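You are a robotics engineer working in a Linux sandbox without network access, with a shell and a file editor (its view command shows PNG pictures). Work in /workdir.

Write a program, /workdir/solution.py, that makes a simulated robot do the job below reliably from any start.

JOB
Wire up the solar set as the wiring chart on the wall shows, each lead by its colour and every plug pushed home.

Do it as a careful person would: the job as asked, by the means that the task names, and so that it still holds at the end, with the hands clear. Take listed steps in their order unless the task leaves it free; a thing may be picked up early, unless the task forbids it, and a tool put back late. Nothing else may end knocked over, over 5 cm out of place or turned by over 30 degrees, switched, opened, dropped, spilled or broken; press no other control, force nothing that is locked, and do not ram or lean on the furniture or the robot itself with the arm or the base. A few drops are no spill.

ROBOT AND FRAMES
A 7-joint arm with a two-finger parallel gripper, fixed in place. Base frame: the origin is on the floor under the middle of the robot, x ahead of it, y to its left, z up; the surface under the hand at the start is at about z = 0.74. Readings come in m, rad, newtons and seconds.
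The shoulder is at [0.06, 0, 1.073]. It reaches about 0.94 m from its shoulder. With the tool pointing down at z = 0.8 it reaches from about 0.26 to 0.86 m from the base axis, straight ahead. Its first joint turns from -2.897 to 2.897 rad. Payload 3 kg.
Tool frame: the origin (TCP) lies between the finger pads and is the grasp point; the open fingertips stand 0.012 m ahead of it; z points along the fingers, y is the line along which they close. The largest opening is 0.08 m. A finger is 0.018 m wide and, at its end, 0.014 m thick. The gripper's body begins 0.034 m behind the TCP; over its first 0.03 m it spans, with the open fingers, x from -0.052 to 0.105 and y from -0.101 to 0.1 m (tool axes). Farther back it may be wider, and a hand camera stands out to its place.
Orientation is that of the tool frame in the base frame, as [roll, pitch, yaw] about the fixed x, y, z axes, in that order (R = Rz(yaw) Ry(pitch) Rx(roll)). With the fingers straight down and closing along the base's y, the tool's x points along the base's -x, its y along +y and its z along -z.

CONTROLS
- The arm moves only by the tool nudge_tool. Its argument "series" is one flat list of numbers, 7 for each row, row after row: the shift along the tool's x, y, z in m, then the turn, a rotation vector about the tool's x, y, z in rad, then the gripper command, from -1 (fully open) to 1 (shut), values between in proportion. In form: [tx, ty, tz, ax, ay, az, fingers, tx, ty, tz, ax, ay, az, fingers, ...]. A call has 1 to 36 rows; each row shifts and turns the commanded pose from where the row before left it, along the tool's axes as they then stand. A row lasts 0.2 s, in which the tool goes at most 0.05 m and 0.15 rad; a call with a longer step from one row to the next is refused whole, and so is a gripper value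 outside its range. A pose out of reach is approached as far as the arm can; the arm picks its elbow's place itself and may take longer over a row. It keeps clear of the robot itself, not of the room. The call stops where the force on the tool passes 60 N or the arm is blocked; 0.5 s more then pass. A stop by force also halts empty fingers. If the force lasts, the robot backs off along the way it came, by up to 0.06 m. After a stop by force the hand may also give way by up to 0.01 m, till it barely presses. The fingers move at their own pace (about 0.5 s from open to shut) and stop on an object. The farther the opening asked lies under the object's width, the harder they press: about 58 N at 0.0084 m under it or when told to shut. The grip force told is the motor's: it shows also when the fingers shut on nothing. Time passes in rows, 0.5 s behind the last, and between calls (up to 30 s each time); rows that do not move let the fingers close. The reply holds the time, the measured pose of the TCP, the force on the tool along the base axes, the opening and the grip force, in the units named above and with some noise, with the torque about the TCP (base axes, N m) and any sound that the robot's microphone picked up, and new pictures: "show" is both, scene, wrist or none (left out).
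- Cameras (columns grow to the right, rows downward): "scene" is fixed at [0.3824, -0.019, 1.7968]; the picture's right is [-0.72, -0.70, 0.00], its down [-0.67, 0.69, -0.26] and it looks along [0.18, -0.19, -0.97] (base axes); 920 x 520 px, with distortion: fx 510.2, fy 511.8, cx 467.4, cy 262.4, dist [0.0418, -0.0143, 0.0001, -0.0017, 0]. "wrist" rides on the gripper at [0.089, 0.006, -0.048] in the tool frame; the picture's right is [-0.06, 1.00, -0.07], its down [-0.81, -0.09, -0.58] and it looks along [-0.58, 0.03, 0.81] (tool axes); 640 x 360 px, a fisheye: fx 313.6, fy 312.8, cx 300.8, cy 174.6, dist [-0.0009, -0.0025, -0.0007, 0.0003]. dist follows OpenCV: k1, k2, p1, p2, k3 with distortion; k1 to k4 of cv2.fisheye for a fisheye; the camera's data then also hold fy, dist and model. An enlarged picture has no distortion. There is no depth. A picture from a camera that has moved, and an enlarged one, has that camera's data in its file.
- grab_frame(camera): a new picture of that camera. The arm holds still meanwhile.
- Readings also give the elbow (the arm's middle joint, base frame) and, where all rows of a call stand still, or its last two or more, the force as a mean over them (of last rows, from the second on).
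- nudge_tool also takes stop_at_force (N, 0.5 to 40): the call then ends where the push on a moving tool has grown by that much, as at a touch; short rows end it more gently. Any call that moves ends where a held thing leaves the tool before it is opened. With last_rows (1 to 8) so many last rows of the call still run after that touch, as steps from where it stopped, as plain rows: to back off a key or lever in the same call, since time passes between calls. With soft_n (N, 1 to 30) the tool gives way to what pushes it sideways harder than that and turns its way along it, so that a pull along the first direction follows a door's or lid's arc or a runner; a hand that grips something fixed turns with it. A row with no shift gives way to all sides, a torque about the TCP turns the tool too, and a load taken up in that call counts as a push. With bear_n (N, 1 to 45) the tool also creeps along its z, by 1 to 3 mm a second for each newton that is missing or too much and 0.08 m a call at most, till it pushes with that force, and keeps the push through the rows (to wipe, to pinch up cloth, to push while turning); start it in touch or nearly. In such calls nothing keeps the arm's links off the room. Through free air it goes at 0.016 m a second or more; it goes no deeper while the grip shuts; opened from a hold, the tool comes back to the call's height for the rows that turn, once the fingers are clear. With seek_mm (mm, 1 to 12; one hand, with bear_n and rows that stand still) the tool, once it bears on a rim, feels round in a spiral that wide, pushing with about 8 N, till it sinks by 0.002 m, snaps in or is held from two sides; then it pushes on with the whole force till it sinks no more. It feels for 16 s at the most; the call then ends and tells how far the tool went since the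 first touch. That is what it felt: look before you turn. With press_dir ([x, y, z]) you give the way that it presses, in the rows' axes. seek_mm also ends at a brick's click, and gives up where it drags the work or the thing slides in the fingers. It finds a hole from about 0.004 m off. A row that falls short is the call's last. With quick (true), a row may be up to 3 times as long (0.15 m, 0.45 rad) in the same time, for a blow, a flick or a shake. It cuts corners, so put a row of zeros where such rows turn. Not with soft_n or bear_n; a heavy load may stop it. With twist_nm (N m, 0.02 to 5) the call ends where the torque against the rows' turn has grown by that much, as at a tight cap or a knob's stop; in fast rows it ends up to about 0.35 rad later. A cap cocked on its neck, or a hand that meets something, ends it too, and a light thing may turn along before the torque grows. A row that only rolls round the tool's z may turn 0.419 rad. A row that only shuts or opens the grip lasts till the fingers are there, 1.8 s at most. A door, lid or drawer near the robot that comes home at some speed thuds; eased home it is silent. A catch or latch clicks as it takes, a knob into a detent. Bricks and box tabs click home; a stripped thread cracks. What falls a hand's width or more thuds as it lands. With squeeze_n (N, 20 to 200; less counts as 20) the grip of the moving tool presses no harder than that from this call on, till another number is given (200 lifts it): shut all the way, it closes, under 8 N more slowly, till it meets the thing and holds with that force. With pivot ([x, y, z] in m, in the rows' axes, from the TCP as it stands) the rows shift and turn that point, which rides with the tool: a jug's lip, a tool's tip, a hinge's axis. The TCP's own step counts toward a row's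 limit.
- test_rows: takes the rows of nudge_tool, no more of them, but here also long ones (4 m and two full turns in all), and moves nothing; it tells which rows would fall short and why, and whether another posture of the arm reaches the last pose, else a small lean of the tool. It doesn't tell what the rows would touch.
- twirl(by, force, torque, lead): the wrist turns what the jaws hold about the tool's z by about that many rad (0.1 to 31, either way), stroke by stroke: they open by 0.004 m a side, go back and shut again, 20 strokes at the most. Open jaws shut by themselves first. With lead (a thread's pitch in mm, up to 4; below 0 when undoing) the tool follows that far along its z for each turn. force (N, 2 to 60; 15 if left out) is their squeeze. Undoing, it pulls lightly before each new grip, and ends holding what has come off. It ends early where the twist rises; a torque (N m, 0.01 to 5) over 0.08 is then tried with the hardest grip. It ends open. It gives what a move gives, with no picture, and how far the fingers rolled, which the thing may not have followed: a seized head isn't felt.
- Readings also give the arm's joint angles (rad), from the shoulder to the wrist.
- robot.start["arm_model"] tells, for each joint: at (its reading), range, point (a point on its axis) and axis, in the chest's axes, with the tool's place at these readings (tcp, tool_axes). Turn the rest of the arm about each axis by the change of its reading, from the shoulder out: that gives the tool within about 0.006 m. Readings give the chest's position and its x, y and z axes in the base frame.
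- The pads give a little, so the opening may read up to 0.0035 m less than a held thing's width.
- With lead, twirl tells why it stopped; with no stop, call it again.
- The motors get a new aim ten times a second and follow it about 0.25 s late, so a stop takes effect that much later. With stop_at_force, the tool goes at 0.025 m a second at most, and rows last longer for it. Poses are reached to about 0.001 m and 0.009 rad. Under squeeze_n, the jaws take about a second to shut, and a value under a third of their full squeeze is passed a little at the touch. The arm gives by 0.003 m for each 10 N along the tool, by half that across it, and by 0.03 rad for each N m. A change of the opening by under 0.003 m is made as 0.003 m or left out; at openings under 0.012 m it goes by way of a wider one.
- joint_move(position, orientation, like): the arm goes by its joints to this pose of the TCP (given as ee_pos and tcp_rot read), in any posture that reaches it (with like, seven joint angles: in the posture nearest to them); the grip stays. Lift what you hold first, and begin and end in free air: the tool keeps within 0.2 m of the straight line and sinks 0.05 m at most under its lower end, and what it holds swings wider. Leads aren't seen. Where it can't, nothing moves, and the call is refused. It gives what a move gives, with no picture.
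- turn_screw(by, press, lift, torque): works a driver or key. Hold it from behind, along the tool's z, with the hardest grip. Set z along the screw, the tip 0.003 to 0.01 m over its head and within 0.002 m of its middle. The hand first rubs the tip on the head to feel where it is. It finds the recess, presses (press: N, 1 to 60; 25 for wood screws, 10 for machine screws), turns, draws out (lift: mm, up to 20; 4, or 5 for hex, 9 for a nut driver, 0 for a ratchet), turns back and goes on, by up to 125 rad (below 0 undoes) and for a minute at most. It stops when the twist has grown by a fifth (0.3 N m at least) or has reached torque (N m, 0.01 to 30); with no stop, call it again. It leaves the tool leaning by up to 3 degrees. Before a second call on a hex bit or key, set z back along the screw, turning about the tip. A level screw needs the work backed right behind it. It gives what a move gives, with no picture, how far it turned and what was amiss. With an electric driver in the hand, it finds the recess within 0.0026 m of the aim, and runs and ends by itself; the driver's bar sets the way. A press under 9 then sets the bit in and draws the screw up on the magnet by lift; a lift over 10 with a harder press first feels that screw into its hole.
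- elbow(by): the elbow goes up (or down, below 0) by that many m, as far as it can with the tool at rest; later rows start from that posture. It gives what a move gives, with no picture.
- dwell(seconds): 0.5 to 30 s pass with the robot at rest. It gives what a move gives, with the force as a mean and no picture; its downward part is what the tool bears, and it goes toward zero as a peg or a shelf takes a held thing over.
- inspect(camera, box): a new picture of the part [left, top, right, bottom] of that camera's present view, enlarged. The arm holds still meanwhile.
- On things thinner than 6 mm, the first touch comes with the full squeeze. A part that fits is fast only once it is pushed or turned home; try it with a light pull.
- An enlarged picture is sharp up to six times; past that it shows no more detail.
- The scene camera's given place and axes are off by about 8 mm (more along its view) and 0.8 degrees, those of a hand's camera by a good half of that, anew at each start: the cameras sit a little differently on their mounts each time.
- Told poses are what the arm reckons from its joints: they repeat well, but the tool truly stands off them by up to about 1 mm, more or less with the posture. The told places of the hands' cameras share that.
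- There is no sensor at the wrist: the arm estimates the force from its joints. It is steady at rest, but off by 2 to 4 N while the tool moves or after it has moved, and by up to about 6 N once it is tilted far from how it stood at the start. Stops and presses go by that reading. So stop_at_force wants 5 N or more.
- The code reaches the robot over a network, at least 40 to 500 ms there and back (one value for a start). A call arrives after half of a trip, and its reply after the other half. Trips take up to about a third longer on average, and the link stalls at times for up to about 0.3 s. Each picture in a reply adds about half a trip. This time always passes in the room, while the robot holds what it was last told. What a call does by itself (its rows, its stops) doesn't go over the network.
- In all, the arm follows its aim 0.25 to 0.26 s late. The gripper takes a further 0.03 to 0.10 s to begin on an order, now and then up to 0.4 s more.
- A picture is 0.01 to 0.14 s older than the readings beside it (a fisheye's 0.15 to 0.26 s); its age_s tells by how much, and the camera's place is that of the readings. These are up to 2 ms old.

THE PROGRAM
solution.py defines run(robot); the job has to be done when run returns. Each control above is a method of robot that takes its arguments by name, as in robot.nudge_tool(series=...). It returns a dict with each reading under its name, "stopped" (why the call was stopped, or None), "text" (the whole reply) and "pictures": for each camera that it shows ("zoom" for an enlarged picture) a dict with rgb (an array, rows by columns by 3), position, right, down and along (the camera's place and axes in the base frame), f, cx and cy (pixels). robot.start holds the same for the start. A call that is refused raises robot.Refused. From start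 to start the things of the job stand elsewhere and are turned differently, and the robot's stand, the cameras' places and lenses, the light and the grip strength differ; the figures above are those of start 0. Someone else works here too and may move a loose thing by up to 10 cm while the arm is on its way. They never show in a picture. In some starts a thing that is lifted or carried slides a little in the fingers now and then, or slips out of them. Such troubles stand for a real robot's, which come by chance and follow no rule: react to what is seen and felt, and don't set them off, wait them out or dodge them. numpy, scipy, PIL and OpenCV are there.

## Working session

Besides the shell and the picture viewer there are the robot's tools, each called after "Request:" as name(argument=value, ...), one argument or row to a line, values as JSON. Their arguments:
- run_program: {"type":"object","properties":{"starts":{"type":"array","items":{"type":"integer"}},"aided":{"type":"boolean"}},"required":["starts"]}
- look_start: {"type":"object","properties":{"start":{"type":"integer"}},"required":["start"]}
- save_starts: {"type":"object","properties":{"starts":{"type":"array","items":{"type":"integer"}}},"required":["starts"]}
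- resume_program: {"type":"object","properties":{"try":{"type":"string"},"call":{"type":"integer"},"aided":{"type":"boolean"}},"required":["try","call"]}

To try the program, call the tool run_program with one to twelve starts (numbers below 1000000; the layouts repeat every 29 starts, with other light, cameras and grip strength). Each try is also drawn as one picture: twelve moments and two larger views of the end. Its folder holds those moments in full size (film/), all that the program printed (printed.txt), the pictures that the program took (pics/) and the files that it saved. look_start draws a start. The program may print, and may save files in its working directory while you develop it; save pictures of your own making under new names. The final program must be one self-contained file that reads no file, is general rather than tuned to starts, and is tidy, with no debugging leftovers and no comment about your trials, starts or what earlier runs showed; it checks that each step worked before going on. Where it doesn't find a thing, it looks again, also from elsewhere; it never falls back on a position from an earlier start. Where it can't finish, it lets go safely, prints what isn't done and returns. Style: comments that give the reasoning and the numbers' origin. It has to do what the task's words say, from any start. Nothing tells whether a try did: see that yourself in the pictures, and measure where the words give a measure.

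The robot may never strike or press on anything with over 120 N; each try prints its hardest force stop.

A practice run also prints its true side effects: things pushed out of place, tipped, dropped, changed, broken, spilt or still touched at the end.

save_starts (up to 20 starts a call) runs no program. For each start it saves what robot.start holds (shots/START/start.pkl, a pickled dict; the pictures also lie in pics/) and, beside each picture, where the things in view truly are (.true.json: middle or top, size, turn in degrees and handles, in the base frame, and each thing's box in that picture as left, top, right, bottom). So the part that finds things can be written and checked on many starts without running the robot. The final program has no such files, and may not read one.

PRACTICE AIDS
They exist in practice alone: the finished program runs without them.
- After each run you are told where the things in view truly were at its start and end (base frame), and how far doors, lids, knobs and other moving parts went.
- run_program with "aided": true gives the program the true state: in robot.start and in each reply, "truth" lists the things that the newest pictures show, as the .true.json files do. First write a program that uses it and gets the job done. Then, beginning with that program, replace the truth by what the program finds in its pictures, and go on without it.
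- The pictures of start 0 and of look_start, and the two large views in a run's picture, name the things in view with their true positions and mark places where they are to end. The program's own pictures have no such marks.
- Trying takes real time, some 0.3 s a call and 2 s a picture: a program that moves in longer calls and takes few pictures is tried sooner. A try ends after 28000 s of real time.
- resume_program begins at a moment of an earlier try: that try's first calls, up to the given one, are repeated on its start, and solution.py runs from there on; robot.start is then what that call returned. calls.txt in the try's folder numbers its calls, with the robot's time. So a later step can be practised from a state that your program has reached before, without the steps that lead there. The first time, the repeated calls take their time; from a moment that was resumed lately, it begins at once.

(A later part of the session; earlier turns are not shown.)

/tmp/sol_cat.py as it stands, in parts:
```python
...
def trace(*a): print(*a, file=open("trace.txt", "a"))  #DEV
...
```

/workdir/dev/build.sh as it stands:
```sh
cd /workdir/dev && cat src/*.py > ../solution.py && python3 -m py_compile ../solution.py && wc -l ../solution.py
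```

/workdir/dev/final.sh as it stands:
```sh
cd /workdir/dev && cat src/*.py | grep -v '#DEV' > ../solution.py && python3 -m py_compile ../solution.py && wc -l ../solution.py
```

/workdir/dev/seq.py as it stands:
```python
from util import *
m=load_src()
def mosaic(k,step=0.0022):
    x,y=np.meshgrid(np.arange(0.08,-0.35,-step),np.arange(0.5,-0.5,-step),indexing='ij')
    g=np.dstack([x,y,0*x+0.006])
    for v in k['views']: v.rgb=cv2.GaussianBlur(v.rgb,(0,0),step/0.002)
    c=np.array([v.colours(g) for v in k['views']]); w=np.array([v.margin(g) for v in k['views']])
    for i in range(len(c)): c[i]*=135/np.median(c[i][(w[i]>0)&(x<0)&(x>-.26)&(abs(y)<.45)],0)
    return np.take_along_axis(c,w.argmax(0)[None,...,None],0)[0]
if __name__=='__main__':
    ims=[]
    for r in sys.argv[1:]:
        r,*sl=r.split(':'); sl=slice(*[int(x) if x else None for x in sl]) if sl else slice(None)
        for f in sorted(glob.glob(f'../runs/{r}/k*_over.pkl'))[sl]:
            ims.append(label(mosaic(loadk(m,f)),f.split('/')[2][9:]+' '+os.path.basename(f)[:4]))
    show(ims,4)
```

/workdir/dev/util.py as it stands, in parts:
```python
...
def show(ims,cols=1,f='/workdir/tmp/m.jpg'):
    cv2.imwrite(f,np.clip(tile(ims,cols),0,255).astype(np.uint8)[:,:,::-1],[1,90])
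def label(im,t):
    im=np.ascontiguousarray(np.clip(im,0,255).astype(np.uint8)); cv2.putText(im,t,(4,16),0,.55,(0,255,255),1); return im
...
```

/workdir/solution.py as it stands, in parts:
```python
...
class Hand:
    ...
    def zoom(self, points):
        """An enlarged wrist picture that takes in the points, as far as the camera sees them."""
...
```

```bash
cd /workdir; cp dev/final_042.py solution.py; python3 - <<'E'
for l in open('/workdir/runs/057_start1332/trace.txt'):
    w=l.split()
    if l.startswith('move'): continue
    if w[0]=='push': print('   ',*w[1:3],*w[-3:] if w[1]!='rim' else '',end=';')
    elif w[0]=='droop': print('\n',*w,end=' ')
    elif w[0]=='CYCLE': print(' yaw',l.split(']')[0].split()[-1],end=' | ')
    else: print(l[:150])
E
```

```text
    rim [-4.5;    snap 46 -0.7:42/0@1L3 0.8:37/2@2L4 gap=6.9; yaw -1.6 | 
 droop 7.2 -0.2     rim [-6.;    rim [-6.5;    rim [-9.2;    rim [-6.6;    rim [-9.2;    stuck 45 -1.0:42/1@5L6 -0.8:42/2@6L7 gap=8.2; yaw -3.6 |     snap 22 -2.6:22/0 -0.0:17/0 gap=11.8;
 droop 5.9 -0.1     snap 45 -4.3:45/2L0 1.1:28/8@1L3 gap=5.6; yaw 0.3 | 
 droop 4.9 1.2     snap 40 -2.3:39/0L1 1.0:37/0L2 gap=4.4; yaw -0.9 | 
 droop 1.5 1.0     snap 40 -1.7:40/1L1 0.5:37/1L2 gap=4.8; yaw -2.5 | 
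 droop 9.5 2.6     stuck 48 -0.4:43/1@5L6 -0.3:47/2@6L7 gap=6.7; yaw 2.3 |     snap 24 -0.1:20/1 2.0:24/0 gap=13.1;
 droop 0 -0.6     snap 29 -2.4:27/1L0 -0.6:29/1L1 gap=5.7; yaw 3.1 | 
 droop 6.6 0.6     rim [-5.7;    snap 45 -1.0:43/2@3L4 0.8:40/0@4L4 gap=6.3; yaw 5.5 | 
 droop 2.1 1.2     snap 24 -0.2:24/0L1 1.5:24/0L3 gap=4.8; yaw -0.6 | 
 droop 0 1.5     snap 26 0.2:26/3L1 0.9:23/0L3 gap=5.2; yaw -4.1 | 
 droop 7.7 2.1     snap 36 1.7:34/2L3 2.8:36/0L4 gap=5.3; yaw 2.4 | 
 droop 3.9 2.2     snap 41 0.6:40/0L2 1.7:35/1L4 gap=5.4; yaw 2.6 | 
 droop 8.4 2.1     stuck 46 -0.6:46/3@5L6 -0.6:46/2@6L7 gap=6.8; yaw -5. |     snap 22 0.3:19/1 2.0:22/1 gap=11.7;
 droop 5.4 0.4     snap 48 -1.1:40/3@1L3 0.6:35/0@2L4 gap=6.8; yaw -3.1 | 
 droop 0 -1.6     snap 28 -5.3:27/1 -2.1:28/0 gap=5.8; yaw 0.2 | 
 droop 1.8 2.0     snap 38 0.1:38/1L2 1.3:38/2L3 gap=6.0; yaw 5. | 
 droop 0.8 2.1     snap 28 0.1:27/1L1 1.7:28/2L3 gap=5.0; yaw -3.6 | 
 droop 1.1 -1.0     snap 25 -4.7:25/1 -1.8:23/0 gap=5.0; yaw 1. | 
 droop 0 0.4     snap 22 -1.1:22/1L0 0.9:21/2L2 gap=5.3; yaw -0.7 | 
 droop 7.5 -0.1     snap 46 -4.8:46/2L0 2.9:24/8@1L3 gap=3.8; yaw -2.7 | 
 droop 2.3 0.9     snap 36 -0.1:33/1L1 1.2:35/2L3 gap=4.8; yaw -3. | 
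 droop 6.3 1.5     snap 46 0.5:46/1@4L4 1.3:40/2@5L6 gap=6.9; yaw 3.7 | 
 droop 2.6 2.4     snap 30 0.2:30/1L1 2.3:27/2L3 gap=5.0; yaw -1.4 | 
 droop 3.3 -1.2     snap 45 -1.8:45/1L2 -1.0:42/0@1L3 gap=5.9; yaw 1.8 | 
 droop 8.9 2.9     stuck 47 -1.0:44/3@5L6 -0.9:46/1@6L7 gap=6.7; yaw -0.1 |     snap 45 -0.2:45/2 1.7:39/0@1L3 gap=13.5;
 droop 0 1.3     snap 23 -2.3:23/1L1 0.3:22/1L1 gap=4.7; yaw -0.7 | 
 droop 0 1.9     snap 25 0.9:25/3L2 2.3:24/1L4 gap=5.1; yaw -2.7 | 
 droop 0 -0.4     snap 27 -4.4:27/0 -1.1:27/1 gap=4.2; yaw -2.2 | 
 droop 2.9 -1.4     snap 22 -3.2:21/1L0 -1.2:22/1L1 gap=5.8; yaw 0.9 | 
 droop 1.6 -0.5     snap 25 -2.5:25/1 -0.9:24/0L1 gap=5.4; yaw -3.7 | 
 droop 0 1.6     snap 45 0.5:45/1L4 1.1:43/0@1L5 gap=5.0; yaw -5.8 | 
 droop 0 0.3     snap 34 -3.2:34/0L1 0.1:33/0L1 gap=4.1; yaw -4.6 | 
 droop 0 -1.3     snap 23 -3.7:23/0L0 -0.3:23/2L0 gap=3.8; yaw -2.7 | 
 droop 8.5 3.2     stuck 45 2.5:44/2@5L6 2.7:43/2@6L7 gap=5.5; yaw 4.8 |     snap 24 0.2:24/2 2.7:20/1 gap=10.4;
 droop 0 1.9     snap 27 -0.4:24/0L1 0.5:27/1L3 gap=5.1; yaw 3.7 | 
 droop 0 0.5     snap 37 -0.6:35/1L3 0.5:37/1L3 gap=5.2; yaw -2.3 | 
 droop 1.7 1.6     snap 39 -1.3:39/1L3 1.8:35/1L3 gap=4.2; yaw 4.9 | 
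 droop 6.9 1.0     stuck 48 0.7:42/3@5L6 0.9:45/3@6L7 gap=6.2; yaw 5.8 |     snap 23 -1.1:23/1 1.2:20/1 gap=9.8;
 droop 4.1 2.7     snap 21 1.2:20/1L3 2.8:21/1L4 gap=5.6; yaw -0.3 | 
 droop 3.4 1.5     snap 23 -0.8:22/1L1 1.6:23/1L3 gap=5.0; yaw 1.2 | 
 droop 3.2 -0.2 
```

```bash
cd /workdir/dev; rm -rf src_v8; cp -r src src_v8; sh build.sh
```

```text
1464 ../solution.py
```

Request:
run_program(
  starts=[1450,1452,1453,1456,1457,1459,1462,1466,1470,1472,1475,1477],
)

```text
start 1450: the program ran to its end; ended at 915 s after 511 calls; force stops 0; side effects: none; picture: runs/058_start1450/film.png
truly, at the start (base frame, m): yellow lead middle [0.426, 0.012, 0.742]; yellow plug middle [0.476, 0.2, 0.746], turned -97.0 degrees; yellow plug middle [0.581, -0.084, 0.746], turned -50.0 degrees; red lead middle [0.482, -0.334, 0.742]; red plug middle [0.512, -0.544, 0.746], turned -129.0 degrees; red plug middle [0.668, -0.255, 0.746], turned -113.0 degrees; white lead middle [0.545, -0.457, 0.742]; white plug middle [0.579, -0.343, 0.746], turned -75.0 degrees; white plug middle [0.636, -0.484, 0.746], turned -18.0 degrees; green lead middle [0.469, 0.001, 0.742]; green plug middle [0.53, -0.013, 0.746], turned -14.0 degrees; green plug middle [0.529, 0.12, 0.746], turned -41.0 degrees
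truly, at the end (base frame, m): yellow lead middle [0.487, 0.021, 0.752]; yellow plug middle [0.6, 0.176, 0.778], turned -84.0 degrees; yellow plug middle [0.629, -0.088, 0.778], turned -83.0 degrees; red lead middle [0.533, -0.364, 0.752]; red plug middle [0.675, -0.48, 0.778], turned -83.0 degrees; red plug middle [0.645, -0.216, 0.779], turned -84.0 degrees; white lead middle [0.54, -0.06, 0.763]; white plug middle [0.618, 0.022, 0.778], turned -84.0 degrees; white plug middle [0.634, -0.13, 0.778], turned -84.0 degrees; green lead middle [0.564, -0.251, 0.763]; green plug middle [0.657, -0.326, 0.778], turned -83.0 degrees; green plug middle [0.64, -0.173, 0.778], turned -84.0 degrees
All eight plugs are home.

start 1452: the program ran to its end; ended at 992 s after 563 calls; force stops 0; side effects: none; picture: runs/058_start1452/film.png
truly, at the start (base frame, m): yellow lead middle [0.406, 0.408, 0.743]; yellow plug middle [0.238, 0.607, 0.747], turned 24.0 degrees; yellow plug middle [0.542, 0.416, 0.747], turned 18.0 degrees; red lead middle [0.624, 0.179, 0.743]; red plug middle [0.806, 0.107, 0.747], turned -76.0 degrees; red plug middle [0.673, 0.359, 0.747], turned -67.0 degrees; white lead middle [0.621, 0.157, 0.746]; white plug middle [0.586, 0.261, 0.747], turned -39.0 degrees; white plug middle [0.75, 0.189, 0.747], turned -43.0 degrees; green lead middle [0.429, 0.481, 0.744]; green plug middle [0.546, 0.479, 0.747], turned -38.0 degrees; green plug middle [0.41, 0.614, 0.747], turned -26.0 degrees
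truly, at the end (base frame, m): yellow lead middle [0.436, 0.484, 0.753]; yellow plug middle [0.442, 0.67, 0.777], turned -49.0 degrees; yellow plug middle [0.618, 0.465, 0.777], turned -47.0 degrees; red lead middle [0.693, 0.193, 0.753]; red plug middle [0.878, 0.173, 0.777], turned -49.0 degrees; red plug middle [0.699, 0.374, 0.777], turned -49.0 degrees; white lead middle [0.532, 0.436, 0.764]; white plug middle [0.544, 0.552, 0.777], turned -48.0 degrees; white plug middle [0.645, 0.435, 0.778], turned -48.0 degrees; green lead middle [0.659, 0.292, 0.765]; green plug middle [0.776, 0.29, 0.778], turned -48.0 degrees; green plug middle [0.672, 0.405, 0.777], turned -49.0 degrees
All eight plugs are home.

start 1453: the program ran to its end; ended at 862 s after 495 calls; force stops 0; side effects: none; picture: runs/058_start1453/film.png
truly, at the start (base frame, m): yellow lead middle [0.365, 0.381, 0.75]; yellow plug middle [0.235, 0.611, 0.754], turned 5.0 degrees; yellow plug middle [0.534, 0.341, 0.754], turned 6.0 degrees; red lead middle [0.507, 0.294, 0.749]; red plug middle [0.715, 0.187, 0.754], turned -91.0 degrees; red plug middle [0.529, 0.492, 0.754], turned -61.0 degrees; white lead middle [0.686, 0.148, 0.751]; white plug middle [0.639, 0.244, 0.754], turned -23.0 degrees; white plug middle [0.753, 0.225, 0.754], turned 12.0 degrees; green lead middle [0.357, 0.512, 0.753]; green plug middle [0.457, 0.558, 0.754], turned -27.0 degrees; green plug middle [0.351, 0.616, 0.754], turned -59.0 degrees; valve middle [0.765, -0.138, 0.759], turned -95.0 degrees; pump head middle [0.729, -0.277, 0.768], turned -38.0 degrees
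truly, at the end (base frame, m): yellow lead middle [0.346, 0.493, 0.761]; yellow plug middle [0.342, 0.673, 0.789], turned -43.0 degrees; yellow plug middle [0.536, 0.498, 0.789], turned -42.0 degrees; red lead middle [0.641, 0.229, 0.761]; red plug middle [0.829, 0.228, 0.788], turned -43.0 degrees; red plug middle [0.637, 0.404, 0.789], turned -43.0 degrees; white lead middle [0.454, 0.454, 0.774]; white plug middle [0.457, 0.57, 0.789], turned -43.0 degrees; white plug middle [0.57, 0.467, 0.789], turned -43.0 degrees; green lead middle [0.609, 0.313, 0.775]; green plug middle [0.715, 0.332, 0.789], turned -42.0 degrees; green plug middle [0.603, 0.435, 0.789], turned -43.0 degrees
All eight plugs are home.

start 1456: the program ran to its end; ended at 859 s after 525 calls; force stops 0; side effects: none; picture: runs/058_start1456/film.png
truly, at the start (base frame, m): yellow lead middle [0.4, 0.327, 0.739]; yellow plug middle [0.315, 0.491, 0.743], turned -45.0 degrees; yellow plug middle [0.629, 0.332, 0.743], turned -43.0 degrees; red lead middle [0.739, 0.087, 0.739]; red plug middle [0.91, 0.032, 0.743], turned 1.0 degrees; red plug middle [0.683, 0.316, 0.743], turned -30.0 degrees; white lead middle [0.693, 0.159, 0.74]; white plug middle [0.725, 0.264, 0.743], turned -88.0 degrees; white plug middle [0.813, 0.07, 0.743], turned -100.0 degrees; green lead middle [0.447, 0.374, 0.74]; green plug middle [0.565, 0.414, 0.743], turned -30.0 degrees; green plug middle [0.435, 0.468, 0.743], turned -50.0 degrees
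truly, at the end (base frame, m): yellow lead middle [0.431, 0.403, 0.749]; yellow plug middle [0.422, 0.589, 0.774], turned -44.0 degrees; yellow plug middle [0.614, 0.401, 0.774], turned -43.0 degrees; red lead middle [0.7, 0.144, 0.748]; red plug middle [0.898, 0.13, 0.774], turned -43.0 degrees; red plug middle [0.704, 0.316, 0.775], turned -44.0 degrees; white lead middle [0.531, 0.364, 0.76]; white plug middle [0.533, 0.48, 0.774], turned -44.0 degrees; white plug middle [0.644, 0.373, 0.776], turned -43.0 degrees; green lead middle [0.669, 0.231, 0.757]; green plug middle [0.785, 0.237, 0.774], turned -43.0 degrees; green plug middle [0.674, 0.345, 0.773], turned -46.0 degrees
All eight plugs are home.

start 1457: the program ran to its end; ended at 1005 s after 566 calls; force stops 0; side effects: none; picture: runs/058_start1457/film.png
truly, at the start (base frame, m): 
truly, at the end (base frame, m): yellow lead middle [0.331, 0.457, 0.756]; yellow plug middle [0.303, 0.646, 0.781], turned -39.0 degrees; yellow plug middle [0.508, 0.477, 0.781], turned -39.0 degrees; red lead middle [0.622, 0.219, 0.755]; red plug middle [0.815, 0.229, 0.781], turned -39.0 degrees; red plug middle [0.609, 0.397, 0.781], turned -40.0 degrees; white lead middle [0.424, 0.439, 0.766]; white plug middle [0.424, 0.548, 0.782], turned -39.0 degrees; white plug middle [0.542, 0.45, 0.782], turned -39.0 degrees; green lead middle [0.58, 0.308, 0.767]; green plug middle [0.694, 0.326, 0.781], turned -39.0 degrees; green plug middle [0.575, 0.423, 0.781], turned -40.0 degrees
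All eight plugs are home.

start 1459: the program ran to its end; ended at 977 s after 565 calls; force stops 0; side effects: none; picture: runs/058_start1459/film.png
truly, at the start (base frame, m): yellow lead middle [0.444, 0.304, 0.739]; yellow plug middle [0.466, 0.504, 0.743], turned -40.0 degrees; yellow plug middle [0.606, 0.307, 0.743], turned -11.0 degrees; red lead middle [0.619, 0.061, 0.738]; red plug middle [0.798, -0.059, 0.743], turned -77.0 degrees; red plug middle [0.668, 0.261, 0.743], turned -67.0 degrees; white lead middle [0.774, 0.011, 0.74]; white plug middle [0.736, 0.111, 0.743], turned 4.0 degrees; white plug middle [0.857, 0.074, 0.743], turned -32.0 degrees; green lead middle [0.427, 0.283, 0.739]; green plug middle [0.511, 0.264, 0.743], turned -43.0 degrees; green plug middle [0.503, 0.372, 0.743], turned -70.0 degrees; valve middle [0.752, -0.308, 0.75], turned -52.0 degrees
truly, at the end (base frame, m): yellow lead middle [0.443, 0.41, 0.754]; yellow plug middle [0.479, 0.581, 0.777], turned -50.0 degrees; yellow plug middle [0.647, 0.379, 0.777], turned -50.0 degrees; red lead middle [0.713, 0.096, 0.751]; red plug middle [0.899, 0.072, 0.777], turned -50.0 degrees; red plug middle [0.731, 0.276, 0.777], turned -51.0 degrees; white lead middle [0.566, 0.346, 0.763]; white plug middle [0.578, 0.462, 0.777], turned -50.0 degrees; white plug middle [0.675, 0.344, 0.777], turned -50.0 degrees; green lead middle [0.683, 0.199, 0.764]; green plug middle [0.801, 0.193, 0.777], turned -50.0 degrees; green plug middle [0.703, 0.31, 0.777], turned -51.0 degrees
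All eight plugs are home.

start 1462: the program ran to its end; ended at 904 s after 534 calls; force stops 0; side effects: none; picture: runs/058_start1462/film.png
truly, at the start (base frame, m): yellow lead middle [0.484, 0.078, 0.733]; yellow plug middle [0.586, 0.241, 0.737], turned -106.0 degrees; yellow plug middle [0.609, -0.074, 0.737], turned -78.0 degrees; red lead middle [0.443, -0.352, 0.721]; red plug middle [0.613, -0.546, 0.737], turned -114.0 degrees; red plug middle [0.463, -0.142, 0.738], turned -65.0 degrees; white lead middle [0.503, -0.425, 0.733]; white plug middle [0.521, -0.293, 0.737], turned -56.0 degrees; white plug middle [0.621, -0.491, 0.737], turned -70.0 degrees; green lead middle [0.511, 0.021, 0.733]; green plug middle [0.583, -0.049, 0.737], turned -73.0 degrees; green plug middle [0.607, 0.107, 0.737], turned -82.0 degrees
truly, at the end (base frame, m): yellow lead middle [0.556, -0.002, 0.743]; yellow plug middle [0.677, 0.149, 0.768], turned -88.0 degrees; yellow plug middle [0.688, -0.119, 0.768], turned -87.0 degrees; red lead middle [0.576, -0.382, 0.744]; red plug middle [0.71, -0.51, 0.768], turned -87.0 degrees; red plug middle [0.695, -0.242, 0.768], turned -88.0 degrees; white lead middle [0.601, -0.086, 0.755]; white plug middle [0.682, -0.006, 0.768], turned -87.0 degrees; white plug middle [0.69, -0.16, 0.769], turned -87.0 degrees; green lead middle [0.612, -0.28, 0.756]; green plug middle [0.702, -0.356, 0.768], turned -87.0 degrees; green plug middle [0.693, -0.201, 0.769], turned -88.0 degrees
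All eight plugs are home.

start 1466: the program ran to its end; ended at 835 s after 514 calls; force stops 0; side effects: none; picture: runs/058_start1466/film.png
truly, at the start (base frame, m): yellow lead middle [0.353, 0.398, 0.752]; yellow plug middle [0.223, 0.591, 0.756], turned -1.0 degrees; yellow plug middle [0.555, 0.427, 0.756], turned -45.0 degrees; red lead middle [0.705, 0.194, 0.752]; red plug middle [0.929, 0.127, 0.756], turned -79.0 degrees; red plug middle [0.682, 0.388, 0.756], turned -53.0 degrees; white lead middle [0.704, 0.178, 0.755]; white plug middle [0.701, 0.247, 0.756], turned -72.0 degrees; white plug middle [0.839, 0.2, 0.756], turned -50.0 degrees; green lead middle [0.373, 0.545, 0.753]; green plug middle [0.497, 0.55, 0.756], turned -39.0 degrees; green plug middle [0.353, 0.667, 0.756], turned -39.0 degrees
truly, at the end (base frame, m): yellow lead middle [0.413, 0.473, 0.762]; yellow plug middle [0.382, 0.661, 0.788], turned -40.0 degrees; yellow plug middle [0.585, 0.487, 0.787], turned -40.0 degrees; red lead middle [0.703, 0.225, 0.762]; red plug middle [0.887, 0.235, 0.787], turned -40.0 degrees; red plug middle [0.682, 0.406, 0.787], turned -40.0 degrees; white lead middle [0.503, 0.448, 0.774]; white plug middle [0.5, 0.56, 0.788], turned -40.0 degrees; white plug middle [0.617, 0.46, 0.788], turned -40.0 degrees; green lead middle [0.653, 0.319, 0.774]; green plug middle [0.768, 0.334, 0.788], turned -40.0 degrees; green plug middle [0.649, 0.433, 0.787], turned -41.0 degrees
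All eight plugs are home.

start 1470: the program ran to its end; ended at 814 s after 483 calls; force stops 0; side effects: none; picture: runs/058_start1470/film.png
truly, at the start (base frame, m): yellow lead middle [0.277, 0.307, 0.727]; yellow plug middle [0.3, 0.515, 0.737], turned -63.0 degrees; yellow plug middle [0.437, 0.248, 0.737], turned -37.0 degrees; red lead middle [0.555, 0.02, 0.733]; red plug middle [0.755, -0.002, 0.737], turned -41.0 degrees; red plug middle [0.487, 0.224, 0.737], turned -36.0 degrees; white lead middle [0.57, 0.079, 0.733]; white plug middle [0.663, 0.127, 0.737], turned -93.0 degrees; white plug middle [0.658, 0.026, 0.737], turned -85.0 degrees; green lead middle [0.332, 0.354, 0.733]; green plug middle [0.431, 0.281, 0.737], turned -69.0 degrees; green plug middle [0.375, 0.491, 0.737], turned -53.0 degrees; camping cup middle [-0.015, 0.538, 0.766], turned -2.0 degrees; camping cup middle [0.108, 0.672, 0.766], turned -5.0 degrees; camping cup middle [-0.023, 0.645, 0.766], turned -92.0 degrees
truly, at the end (base frame, m): yellow lead middle [0.359, 0.394, 0.743]; yellow plug middle [0.363, 0.585, 0.768], turned -49.0 degrees; yellow plug middle [0.537, 0.382, 0.769], turned -49.0 degrees; red lead middle [0.606, 0.111, 0.742]; red plug middle [0.796, 0.086, 0.768], turned -49.0 degrees; red plug middle [0.62, 0.287, 0.768], turned -50.0 degrees; white lead middle [0.451, 0.352, 0.751]; white plug middle [0.463, 0.467, 0.769], turned -49.0 degrees; white plug middle [0.565, 0.35, 0.769], turned -48.0 degrees; green lead middle [0.578, 0.205, 0.754]; green plug middle [0.694, 0.203, 0.769], turned -49.0 degrees; green plug middle [0.592, 0.319, 0.768], turned -50.0 degrees
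All eight plugs are home.

start 1472: the program ran to its end; ended at 990 s after 524 calls; force stops 0; side effects: none; picture: runs/058_start1472/film.png
truly, at the start (base frame, m): yellow lead middle [0.44, -0.036, 0.751]; yellow plug middle [0.493, 0.154, 0.755], turned -90.0 degrees; yellow plug middle [0.601, -0.228, 0.755], turned -108.0 degrees; red lead middle [0.43, -0.454, 0.751]; red plug middle [0.522, -0.679, 0.755], turned -124.0 degrees; red plug middle [0.547, -0.269, 0.755], turned -81.0 degrees; white lead middle [0.533, -0.445, 0.751]; white plug middle [0.627, -0.345, 0.755], turned -92.0 degrees; white plug middle [0.586, -0.573, 0.755], turned -107.0 degrees; green lead middle [0.472, -0.028, 0.751]; green plug middle [0.56, -0.102, 0.755], turned -76.0 degrees; green plug middle [0.548, 0.079, 0.755], turned -75.0 degrees
truly, at the end (base frame, m): yellow lead middle [0.504, -0.055, 0.761]; yellow plug middle [0.631, 0.086, 0.787], turned -90.0 degrees; yellow plug middle [0.633, -0.18, 0.787], turned -89.0 degrees; red lead middle [0.508, -0.438, 0.761]; red plug middle [0.637, -0.575, 0.787], turned -89.0 degrees; red plug middle [0.633, -0.309, 0.787], turned -90.0 degrees; white lead middle [0.546, -0.145, 0.773]; white plug middle [0.632, -0.069, 0.787], turned -90.0 degrees; white plug middle [0.633, -0.223, 0.787], turned -89.0 degrees; green lead middle [0.547, -0.347, 0.773]; green plug middle [0.634, -0.42, 0.787], turned -89.0 degrees; green plug middle [0.633, -0.266, 0.787], turned -90.0 degrees
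All eight plugs are home.

start 1475: the program ran to its end; ended at 1051 s after 664 calls; force stops 0; side effects: none; picture: runs/058_start1475/film.png
truly, at the start (base frame, m): yellow lead middle [0.264, 0.581, 0.741]; yellow plug middle [0.026, 0.728, 0.745], turned 53.0 degrees; yellow plug middle [0.53, 0.579, 0.745], turned -43.0 degrees; red lead middle [0.537, 0.111, 0.741]; red plug middle [0.744, 0.11, 0.745], turned -29.0 degrees; red plug middle [0.429, 0.31, 0.745], turned -36.0 degrees; white lead middle [0.539, 0.133, 0.741]; white plug middle [0.52, 0.232, 0.745], turned -54.0 degrees; white plug middle [0.664, 0.158, 0.745], turned -28.0 degrees; green lead middle [0.275, 0.321, 0.741]; green plug middle [0.412, 0.317, 0.745], turned -51.0 degrees; green plug middle [0.264, 0.422, 0.745], turned -74.0 degrees
truly, at the end (base frame, m): yellow lead middle [0.259, 0.465, 0.754]; yellow plug middle [0.264, 0.645, 0.78], turned -42.0 degrees; yellow plug middle [0.461, 0.473, 0.779], turned -41.0 degrees; red lead middle [0.574, 0.196, 0.752]; red plug middle [0.758, 0.208, 0.779], turned -41.0 degrees; red plug middle [0.564, 0.382, 0.78], turned -42.0 degrees; white lead middle [0.377, 0.431, 0.765]; white plug middle [0.381, 0.544, 0.779], turned -42.0 degrees; white plug middle [0.495, 0.443, 0.779], turned -41.0 degrees; green lead middle [0.53, 0.294, 0.764]; green plug middle [0.643, 0.311, 0.779], turned -41.0 degrees; green plug middle [0.529, 0.412, 0.779], turned -42.0 degrees
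All eight plugs are home.

start 1477: the program ran to its end; ended at 1154 s after 656 calls; force stops 0; side effects: none; picture: runs/058_start1477/film.png
truly, at the start (base frame, m): yellow lead middle [0.267, 0.352, 0.753]; yellow plug middle [0.138, 0.528, 0.756], turned -4.0 degrees; yellow plug middle [0.445, 0.426, 0.756], turned -11.0 degrees; red lead middle [0.521, 0.048, 0.748]; red plug middle [0.709, -0.024, 0.756], turned -64.0 degrees; red plug middle [0.559, 0.238, 0.756], turned -46.0 degrees; white lead middle [0.499, 0.222, 0.753]; white plug middle [0.536, 0.34, 0.756], turned -66.0 degrees; white plug middle [0.613, 0.172, 0.756], turned -66.0 degrees; green lead middle [0.33, 0.356, 0.754]; green plug middle [0.404, 0.233, 0.756], turned -120.0 degrees; green plug middle [0.412, 0.433, 0.756], turned -106.0 degrees; valve middle [0.696, -0.242, 0.761], turned -69.0 degrees; pump head middle [0.627, -0.323, 0.773], turned 1.0 degrees
truly, at the end (base frame, m): yellow lead middle [0.302, 0.413, 0.765]; yellow plug middle [0.303, 0.599, 0.789], turned -46.0 degrees; yellow plug middle [0.488, 0.411, 0.789], turned -45.0 degrees; red lead middle [0.597, 0.206, 0.768]; red plug middle [0.765, 0.128, 0.789], turned -46.0 degrees; red plug middle [0.579, 0.317, 0.789], turned -46.0 degrees; white lead middle [0.449, 0.36, 0.779]; white plug middle [0.412, 0.488, 0.789], turned -42.0 degrees; white plug middle [0.519, 0.378, 0.789], turned -43.0 degrees; green lead middle [0.543, 0.268, 0.775]; green plug middle [0.655, 0.239, 0.789], turned -49.0 degrees; green plug middle [0.548, 0.347, 0.791], turned -45.0 degrees
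All eight plugs are home.
```

```bash
cd /workdir/dev; sh final.sh; python3 summ.py 058 | cut -c1-260 | head -80; cat ../runs/058_*/trace.txt | grep -o "gap=.*" | cut -d= -f2 | sort -n | head -5 | tr '\n' ' '; cat ../runs/058_*/trace.txt | grep "^    push" | awk '{print $2}' | sort | uniq -c
```

```text
1405 ../solution.py
1450 t=914 YWYWGRGR [1, 2, 3, 5, 1, 1, 0, 1] 
       y2'12 Ty1 y0'9 r7'7 Tr9 r5'12 Cg1 Cw1 g6'10 Tg1 g4'10 w1'8 Tw9 Tw7 w3'8
1452 t=991 YWYWGRGR [0, 3, 2, 4, 1, 1, -1, 0] 
       r7'16 Cw1 r5'13 y2'18 Ty1 y0'15 Cg1 Cw1 Tg1 g6'13 Tg1 g4'17 w1(OOR)[AS setback 0.0106 None]<k48 e plug did not go home> w1'11 Tw7 w3'14
1453 t=861 YWYWGRGR [1, 6, 2, 5, 1, 1, 1, 1] 
       Tg1 y0'17 Cr1 y2'17 r7'29 r5'15 Cw1 Cg1 g6'18 Tg9 g4'14 w1'18 Tw7(STOP k50) w3'12
1456 t=859 YWYWGRGR [0, 3, 1, 3, 1, -1, 1, 0] 
       Tw5 y0'15 y2'19 r5'23 Tr21 Tr1 r7'21 Cg7 Cw1 w1'18 w3'25 g6'20 Tg13 Tg1h g4'25
1457 t=1004 YWYWGRGR [0, -1, 1, 4, 1, 0, 0, -1] 
       y0'19 Cg1 y2'12 Tr1 r5'17 Tr25 Tr11 Tr0h r7'15 Cw1 Cg1 g6'15 Tg1 g4'11 w1'14 Tw9 w3'14
1459 t=976 YWYWGRGR [-1, 4, 1, 4, 1, 1, -1, 1] 
       r5'8 r7'14 y0'14 Cg1 y2'9 Tg5<k30 ingers missed the cord> Tg1h Cw1 g6'12 Tg7(STOP k40) Tg5 Cw5 Cw5 g4'9 w1'16 Tw7(STOP k56) w3'6
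1462 t=903 YWYWGRGR [0, 4, 0, 4, -1, 0, -1, -1] 
       r7'11 Tr1h r5'7 Ty1h<k22 came down on something> Ty1h<k24 came down on something> Ty25 y0'6 Ty1 y2'11 Tw7 Cg1 g6'9 g4'13 w1'9 Tw9 w3'12
1466 t=835 YWYWGRGR [0, 2, 1, 3, 1, 0, -1, 0] 
       r5'28 Tr9 r7'36 y2'31 Ty1 y0'31 Cg3 w1'24 Tw7 w3'21 Tg3 g6'30 Tg9 g4'27
1470 t=813 YWYWGRGR [0, -2, 0, 2, 0, 0, -1, 0] 
       y0'13 Cg3 y2~~'15 r5'14 Tr1 r7'17 Cw1 g6'22 Tg11 g4'9 w1'13 Tw9 w3'13
1472 t=988 YWYWGRGR [1, 4, 1, 5, 0, 1, 0, -1] 
       Cw3 r5'10 Tr7 r7'15 y2'21 Ty9(OOR) y0'18 Cg1 Cw1 w1'16 Tw11 w3'14 g6'19 Tg13 g4'16
1475 t=1050 YWYWGRGR [0, 0, 0, 2, 1, -1, -1, 1] 
       Tr9 r5'31 Tr23 r7'17 Cw1 g6'13 g4'23 Ty11 Ty7 y2'25 Ty1 Ty5(OOR) y0'16 w1'24 Tw7 w3'19
1477 t=1153 YWYWGRGR [0, 4, 0, 4, -1, 0, 0, -1] 
       r5'23 Tr7 r7'25 y0'26 Ty7 y2'34 Cw5 w1'46 Tw11 Tw1 w3'25 g6'20 Tg1 Tg1h Tg1 Tg1h g4<k60 e plug cannot be taken> Tg7~~ g4'45
3.7 3.8 3.8 3.9 4.1      96 snap
```

```bash
cd /workdir/dev; cp ../solution.py final_v8.py; grep -B5 -A3 "at socket: setback" ../runs/058_start1452/trace.txt | cut -c1-330; grep -v "^    push\|^  grip\|^  close\|^test_rows" ../runs/058_start1477/trace.txt | cut -c1-230 | sed -n '18,75p'; python3 - <<'E'
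from util import *
d='../runs/058_start1477'
N={int(os.path.basename(f).split('_')[0]):f for f in glob.glob(d+'/pics/*zoom.png')}
tr=[n for n in sorted(N) if n+1 in N and n+2 in N]
tr=[n for n,nx in zip(tr,tr[1:]+[10**9]) if nx-n>8]
show([label(cv2.resize(cv2.imread(N[n+1])[::-1,::-1,::-1],(470,360),interpolation=cv2.INTER_AREA)[:290],f'{n}') for n in tr[5:21]],4)
E
```

```text
== k48 t=735 Y.Y.GRGR out [0, 2, 1, 1, -1, 0] w(-208,-44,34,0.07) w(-74,-226,-3,0.14)
plug_in white [-0.2083 -0.0448] 35 -> 1
  close [(array([-0.2, -0.1]), 1, 0.06)]
  grip [ 0.4  0.6 -0.9] open -1.4 roll 0 [0.518, 0.572, -0.031, 2.199, 1.492, 0.374, -2.271]
move: None ['out of reach, approached as far as the arm can: row 1 (row 1: joint 5, 6 at its end (1 is at the shoulder); short by 0.004 m and 0.0 rad)'] [0.829, 1.138, 0.152, 0.97, 2.773, -0.574, -2.74]
  at socket: setback 0.0106 None
  SETBACK the plug did not go home [-0.1093  0.1754  0.081 ] [0.3482 0.0935 0.    ] 0.0106
test_rows: would fall short: row 2 (row 2: joint 5, 6 at its end (1 is at the shoulder); short by 0.08 m and 0.017 rad; another posture of the arm reaches the last pose) [0.935, 0.885, 0.072, 1.555, 2.473, -0.276, -2.288]

plug_in red [-0.1405 -0.3359] -5 -> 7

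== k22 t=237 .....R.R out [0, -1] y(-181,396,42,0.14) y(-32,108,34,0.09) g(-52,135,-60,0.12) g(-198,-2,-74,0.09) w(-27,-18,-19,0.07) w(-91,-192,-21,0.11)
plug_in yellow [-0.1816  0.3964] 43 -> 0

== k26 t=314 Y....R.R out [0, 0, -1] y(-34,108,32,0.08) g(-52,134,-59,0.13) g(-198,-2,-73,0.09) w(-28,-18,-19,0.07) w(-91,-192,-21,0.10)
tug yellow end [-0.034  0.109] index 7 spot [-0.063  0.091] goal [-0.125  0.08 ] [33. 33. 28.  2.] avoid [] height 0.08
  tug grip [-0.0653  0.0892  0.0171] 0.0035 6.8
  tug end 0.0035 7.1

== k28 t=359 Y....R.R out [-1, 0, -1] y(-73,89,41,0.08) g(-52,134,-55,0.13) g(-198,-2,-69,0.09) w(-27,-18,-19,0.07) w(-91,-192,-21,0.10)
plug_in yellow [-0.0732  0.0895] 41 -> 2

== k32 t=430 Y.Y..R.R out [-1, 0, 0, -1] g(-51,134,-55,0.14) g(-198,-1,-69,0.09) w(-28,-18,-19,0.07) w(-91,-192,-21,0.10)
tug white end [-0.028 -0.019] index 5 spot [-0.051 -0.01 ] goal [-0.125  0.1  ] [-1. -1. 10. 36.] avoid [6] height 0.08
clear
  tug grip [-0.0539 -0.0099  0.0154] 0.0066 17.8
  tug end 0.0066 17.6

== k34 t=479 Y.Y..R.R out [0, 0, 0, 0] g(-52,135,-55,0.14) g(-198,-1,-69,0.09) w(-101,116,34,0.06) w(-88,-173,-38,0.07)
plug_in white [-0.1014  0.116 ] 34 -> 1

== k38 t=558 YWY..R.R out [0, 3, 0, 0, -1] g(-51,135,-55,0.14) g(-198,-1,-69,0.09) w(-105,-65,-45,0.07)
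tug white end [-0.106 -0.065] index 11 spot [-0.144 -0.025] goal [-0.14 -0.04] [-76. -76.  10.   6.] avoid [] height 0.08
  tug grip [-0.1441 -0.0228  0.0156] 0.0031 15.8
  tug end 0.0031 14.8

== k40 t=601 YWY..R.R out [0, 2, 0, 0, -1] g(-51,135,-55,0.13) g(-198,-1,-69,0.09) w(-110,-78,-50,0.07)
tug white end [-0.11  -0.079] index 1 spot [-0.111 -0.074] goal [-0.11 -0.12] [-66. -66.  28.  31.] avoid [] height 0.08
  tug grip [-0.112  -0.0708  0.0169] 0.0125 15.7
  tug end 0.0125 18.1

== k42 t=647 YWY..R.R out [0, 4, 1, 0, 0] g(-52,134,-55,0.15) g(-199,-1,-69,0.09) w(-103,-110,-43,0.07)
plug_in white [-0.1037 -0.1103] -43 -> 3

== k46 t=718 YWYW.R.R out [0, 4, 0, 4, 0, 0] g(-52,134,-55,0.13) g(-199,-1,-69,0.09)
plug_in green [-0.1991 -0.0017] -69 -> 6

== k50 t=794 YWYW.RGR out [-1, 4, 0, 4, 0, -1, 0] g(-79,88,36,0.09)
tug green end [-0.08   0.089] index 1 spot [-0.085  0.087] goal [-0.11 -0.01] [22. 22. 10. 13.] avoid [] height 0.08
  tug grip [-0.0872  0.0862  0.0155] 0.0125 16.3
  tug end 0.0125 17.8

== k52 t=842 YWYW.RGR out [0, 4, 1, 4, 0, 0, 0] g(-90,-19,17,0.31)
tug green end [-0.09  -0.019] index 1h spot [-0.095 -0.019] goal [-0.155 -0.1  ] [18. 18. 28. 17.] avoid [] height 0.08
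  tug grip [-0.0992 -0.0208  0.0215] 0.014 17.3
  tug end 0.014 17.5

== k54 t=890 YWYW.RGR out [0, 4, 0, 3, 0, 0, 0] g(-134,-84,22,0.07)
tug green end [-0.134 -0.085] index 1 spot [-0.129 -0.084] goal [-0.11  0.1 ] [37. 37. 10. -2.] avoid [] height 0.08
  tug grip [-0.1326 -0.0857  0.0156] 0.014 17.5
  tug end 0.014 17.7

== k56 t=940 YWYW.RGR out [0, 4, 1, 3, 0, 0, -1] g(-110,87,63,0.26)

== k57 t=946 YWYW.RGR out [0, 3, 0, 3, -1, 0, 0] g(-109,86,73,0.15)

== k58 t=952 YWYW.RGR out [0, 2, 0, 4, 0, 1, -1] g(-112,86,58,0.25)
```

View /workdir/tmp/m.jpg

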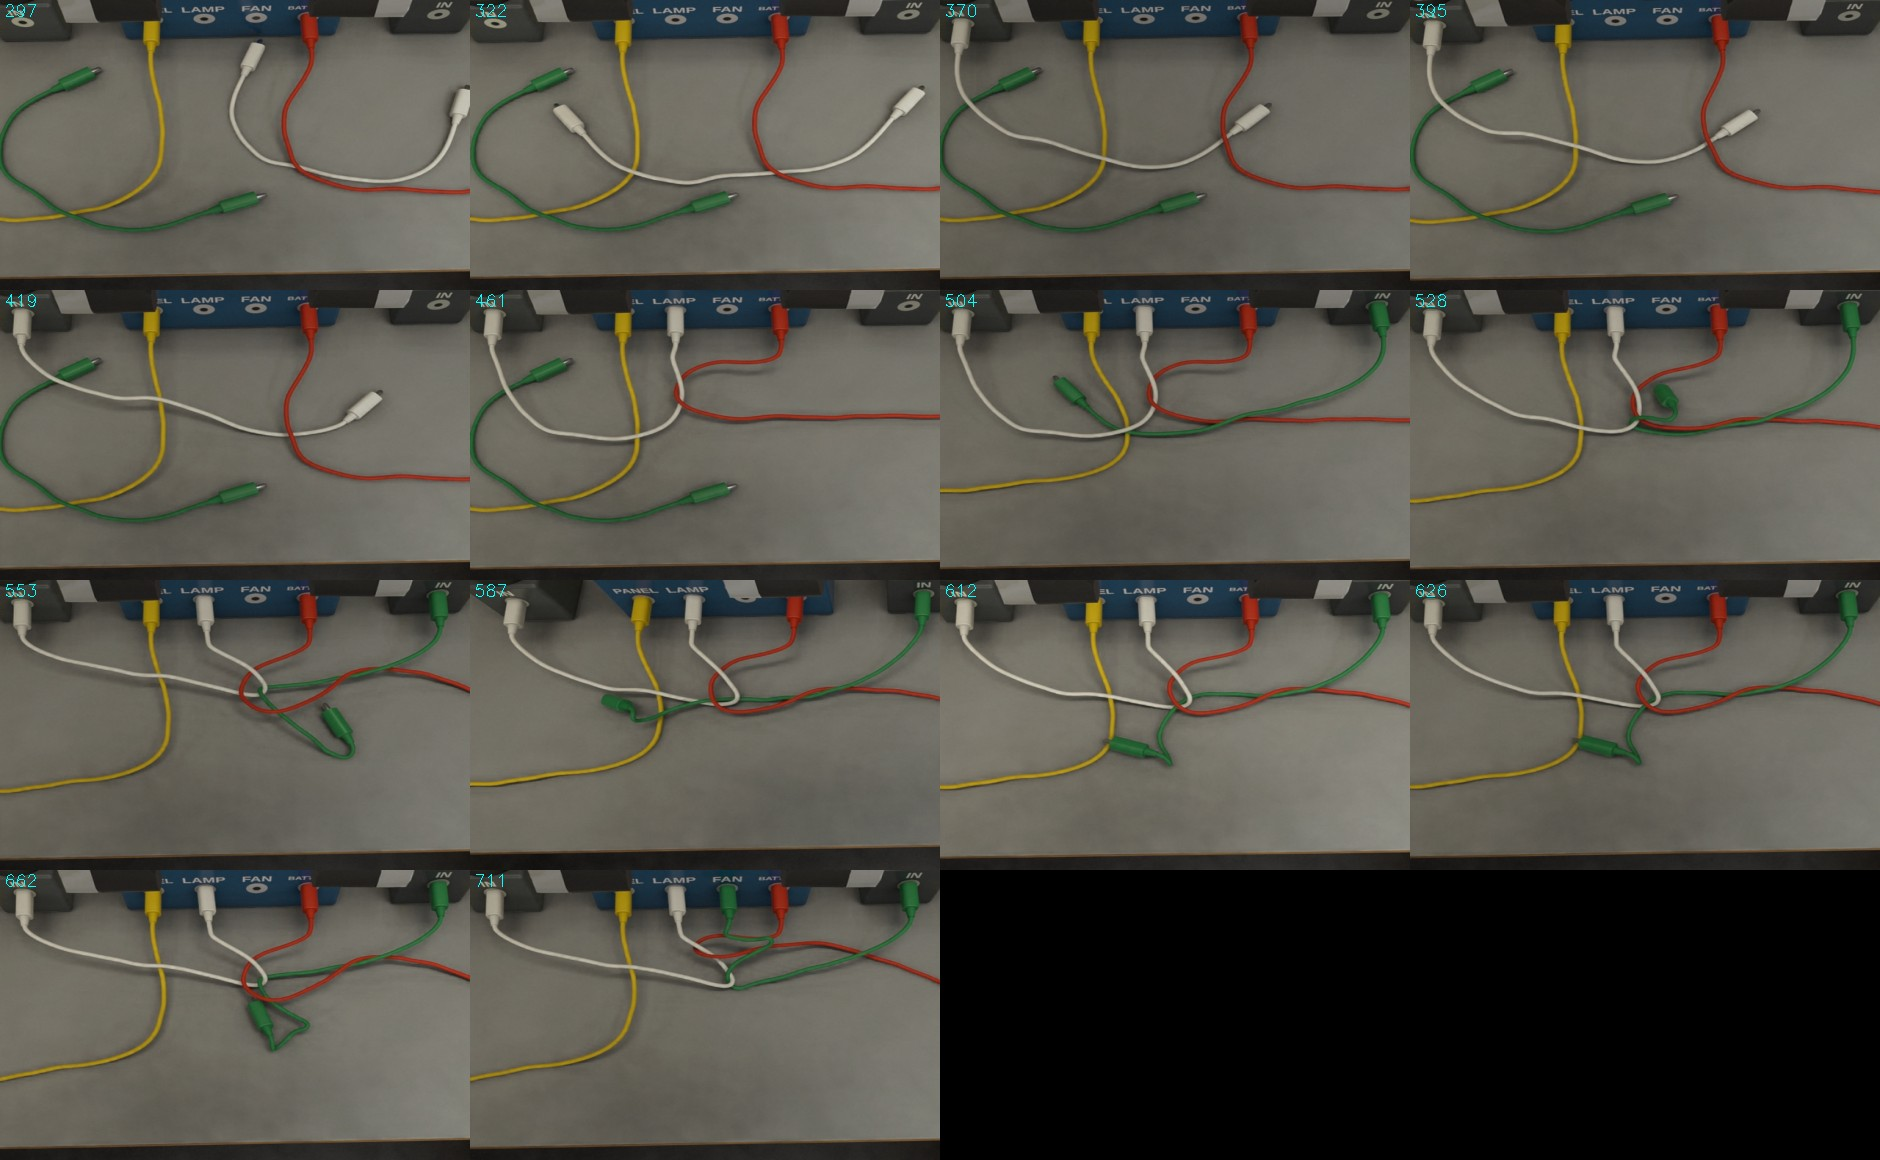

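```bash
cd /workdir/dev; cat util.py | head -60; cat t23.py | head -40; nproc
```

```text
import json,glob,pickle,sys,os
import numpy as np, cv2
np.set_printoptions(precision=4,suppress=True,linewidth=170)
def loadp(f):
    f=f.replace('.png','').replace('.json','')
    p=json.load(open(f+'.json')); p['rgb']=cv2.imread(f+'.png')[:,:,::-1].copy(); return p
def load_src(upto='99'):
    import types
    m=types.ModuleType('sol'); sys.modules['sol']=m
    src=''.join(open(f).read() for f in sorted(glob.glob('/workdir/dev/src/*.py')) if os.path.basename(f)<upto)
    open('/tmp/sol_cat.py','w').write(src)
    exec(compile(src,'/tmp/sol_cat.py','exec'),m.__dict__); m.trace=print; m.keep=lambda *a,**k:0
    return m
def unpack(m,v):
    if isinstance(v,list): return [unpack(m,x) for x in v]
    if isinstance(v,tuple) and len(v)==2 and isinstance(v[0],str) and isinstance(v[1],dict):
        o=object.__new__(getattr(m,v[0])); o.__dict__.update(v[1])
        if v[0]=='View': o.rgb=cv2.imdecode(o.rgb,1).astype(np.float32)
        return o
    return v
def loadk(m,f): return {k:unpack(m,v) for k,v in pickle.load(open(f,'rb')).items()}
def tile(ims,cols):
    h=max(i.shape[0] for i in ims); w=max(i.shape[1] for i in ims)
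    ims=[np.pad(i,((0,h-i.shape[0]),(0,w-i.shape[1]),(0,0))) for i in ims]
    while len(ims)%cols: ims.append(np.zeros_like(ims[0]))
    return np.vstack([np.hstack(ims[i:i+cols]) for i in range(0,len(ims),cols)])
def show(ims,cols=1,f='/workdir/tmp/m.jpg'):
    cv2.imwrite(f,np.clip(tile(ims,cols),0,255).astype(np.uint8)[:,:,::-1],[1,90])
def label(im,t):
    im=np.ascontiguousarray(np.clip(im,0,255).astype(np.uint8)); cv2.putText(im,t,(4,16),0,.55,(0,255,255),1); return im
RGB=dict(yellow=(255,255,0),green=(0,255,0),red=(255,0,0),white=(0,200,255))
def draw_plan(m,P,plugs={},cords={},zoom=1,masks=True):
    im=np.clip(P.relative*130,0,255).astype(np.uint8)
    im[~P.seen]//=2
    im=cv2.resize(im,None,fx=zoom,fy=zoom,interpolation=cv2.INTER_LINEAR)
    px=lambda p:tuple(int(round(v)) for v in (((p-P.grid[0,0])[1::-1]/P.step+.5)*zoom-.5))
    if masks:
        for c,k in P.masks.items():
            k=cv2.resize(k.astype(np.uint8),im.shape[1::-1],interpolation=cv2.INTER_NEAREST)
            cv2.drawContours(im,cv2.findContours(k,cv2.RETR_LIST,cv2.CHAIN_APPROX_NONE)[0],-1,RGB[c],1)
    for c,L in cords.items():
        if L is not None:
            for p in L: cv2.circle(im,px(p),1,(0,0,0),-1)
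    for c,pl in plugs.items():
        for p in pl:
            cv2.line(im,px(p.middle),px(p.middle+m.level(p.heading)*.035),(255,0,255),1); cv2.circle(im,px(p.middle),2,(0,0,255),-1)
    return np.ascontiguousarray(im[::-1,::-1])
from t6 import *
import seq
k0=loadk(m,'../runs/043_start1166/k012_over.pkl'); ims=[]
for n in map(int,sys.argv[1:]):
    k=dict(k0); k['home']={0,2,5}; k['failures']=[]; k['grips']=[]; k['cleared']=m.Counter(); vs=[]
    for i in range(3):
        v=m.View(loadp(f'../runs/042_start1166/pics/{n+i:03d}_zoom'))
        v.place,v.axes=(v.place-k['origin'])@k['frame'],k['frame'].T@v.axes
        v.place=v.place+m.LOOK_DOWN@k['mount'][:3]; v.axes=m.turn(m.LOOK_DOWN@k['mount'][3:])@v.axes; vs.append(v)
    k['views']=vs; m.trace=lambda *a:0
    j=mkjob(k,1166); m.trace=print; e=j.ends['red'][0]
    if e.heading is not None:
        g=j.grip_on(e); print(n,e.place[:2],round(e.heading/m.DEG),round(e.misfit,2),'room',j.room.allows(g,spare=.005),'reach',j.hand.reaches(*g),'cov',j.plan.covered('red',e),'fit',j.fingers_fit(j.plan,'red',g,.005),'route',bool(j.route(j.plan,'red',e,7,.005)))
    else: print(n,'hidden',e.place)
    st=j.next_step()
    im=label(seq.mosaic(k),str(n)); px=lambda p:(int((0.5-p[1])/0.0022),int((0.08-p[0])/0.0022))
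    if st:
        cv2.circle(im,px(st[1]),6,(255,0,255),1)
        if st[2].func.__name__=='tug':
            P=st[2].args[1]; cv2.arrowedLine(im,px(P[0][0]),px(P[-1][0]),(0,0,255),1)
            for p,R in (P[0],P[-1]): cv2.line(im,px(p+R[:,1]*.026),px(p-R[:,1]*.026),(0,0,0),1)
    ims.append(label(im[:,200:],str(n)))
show(ims,6)
2
```

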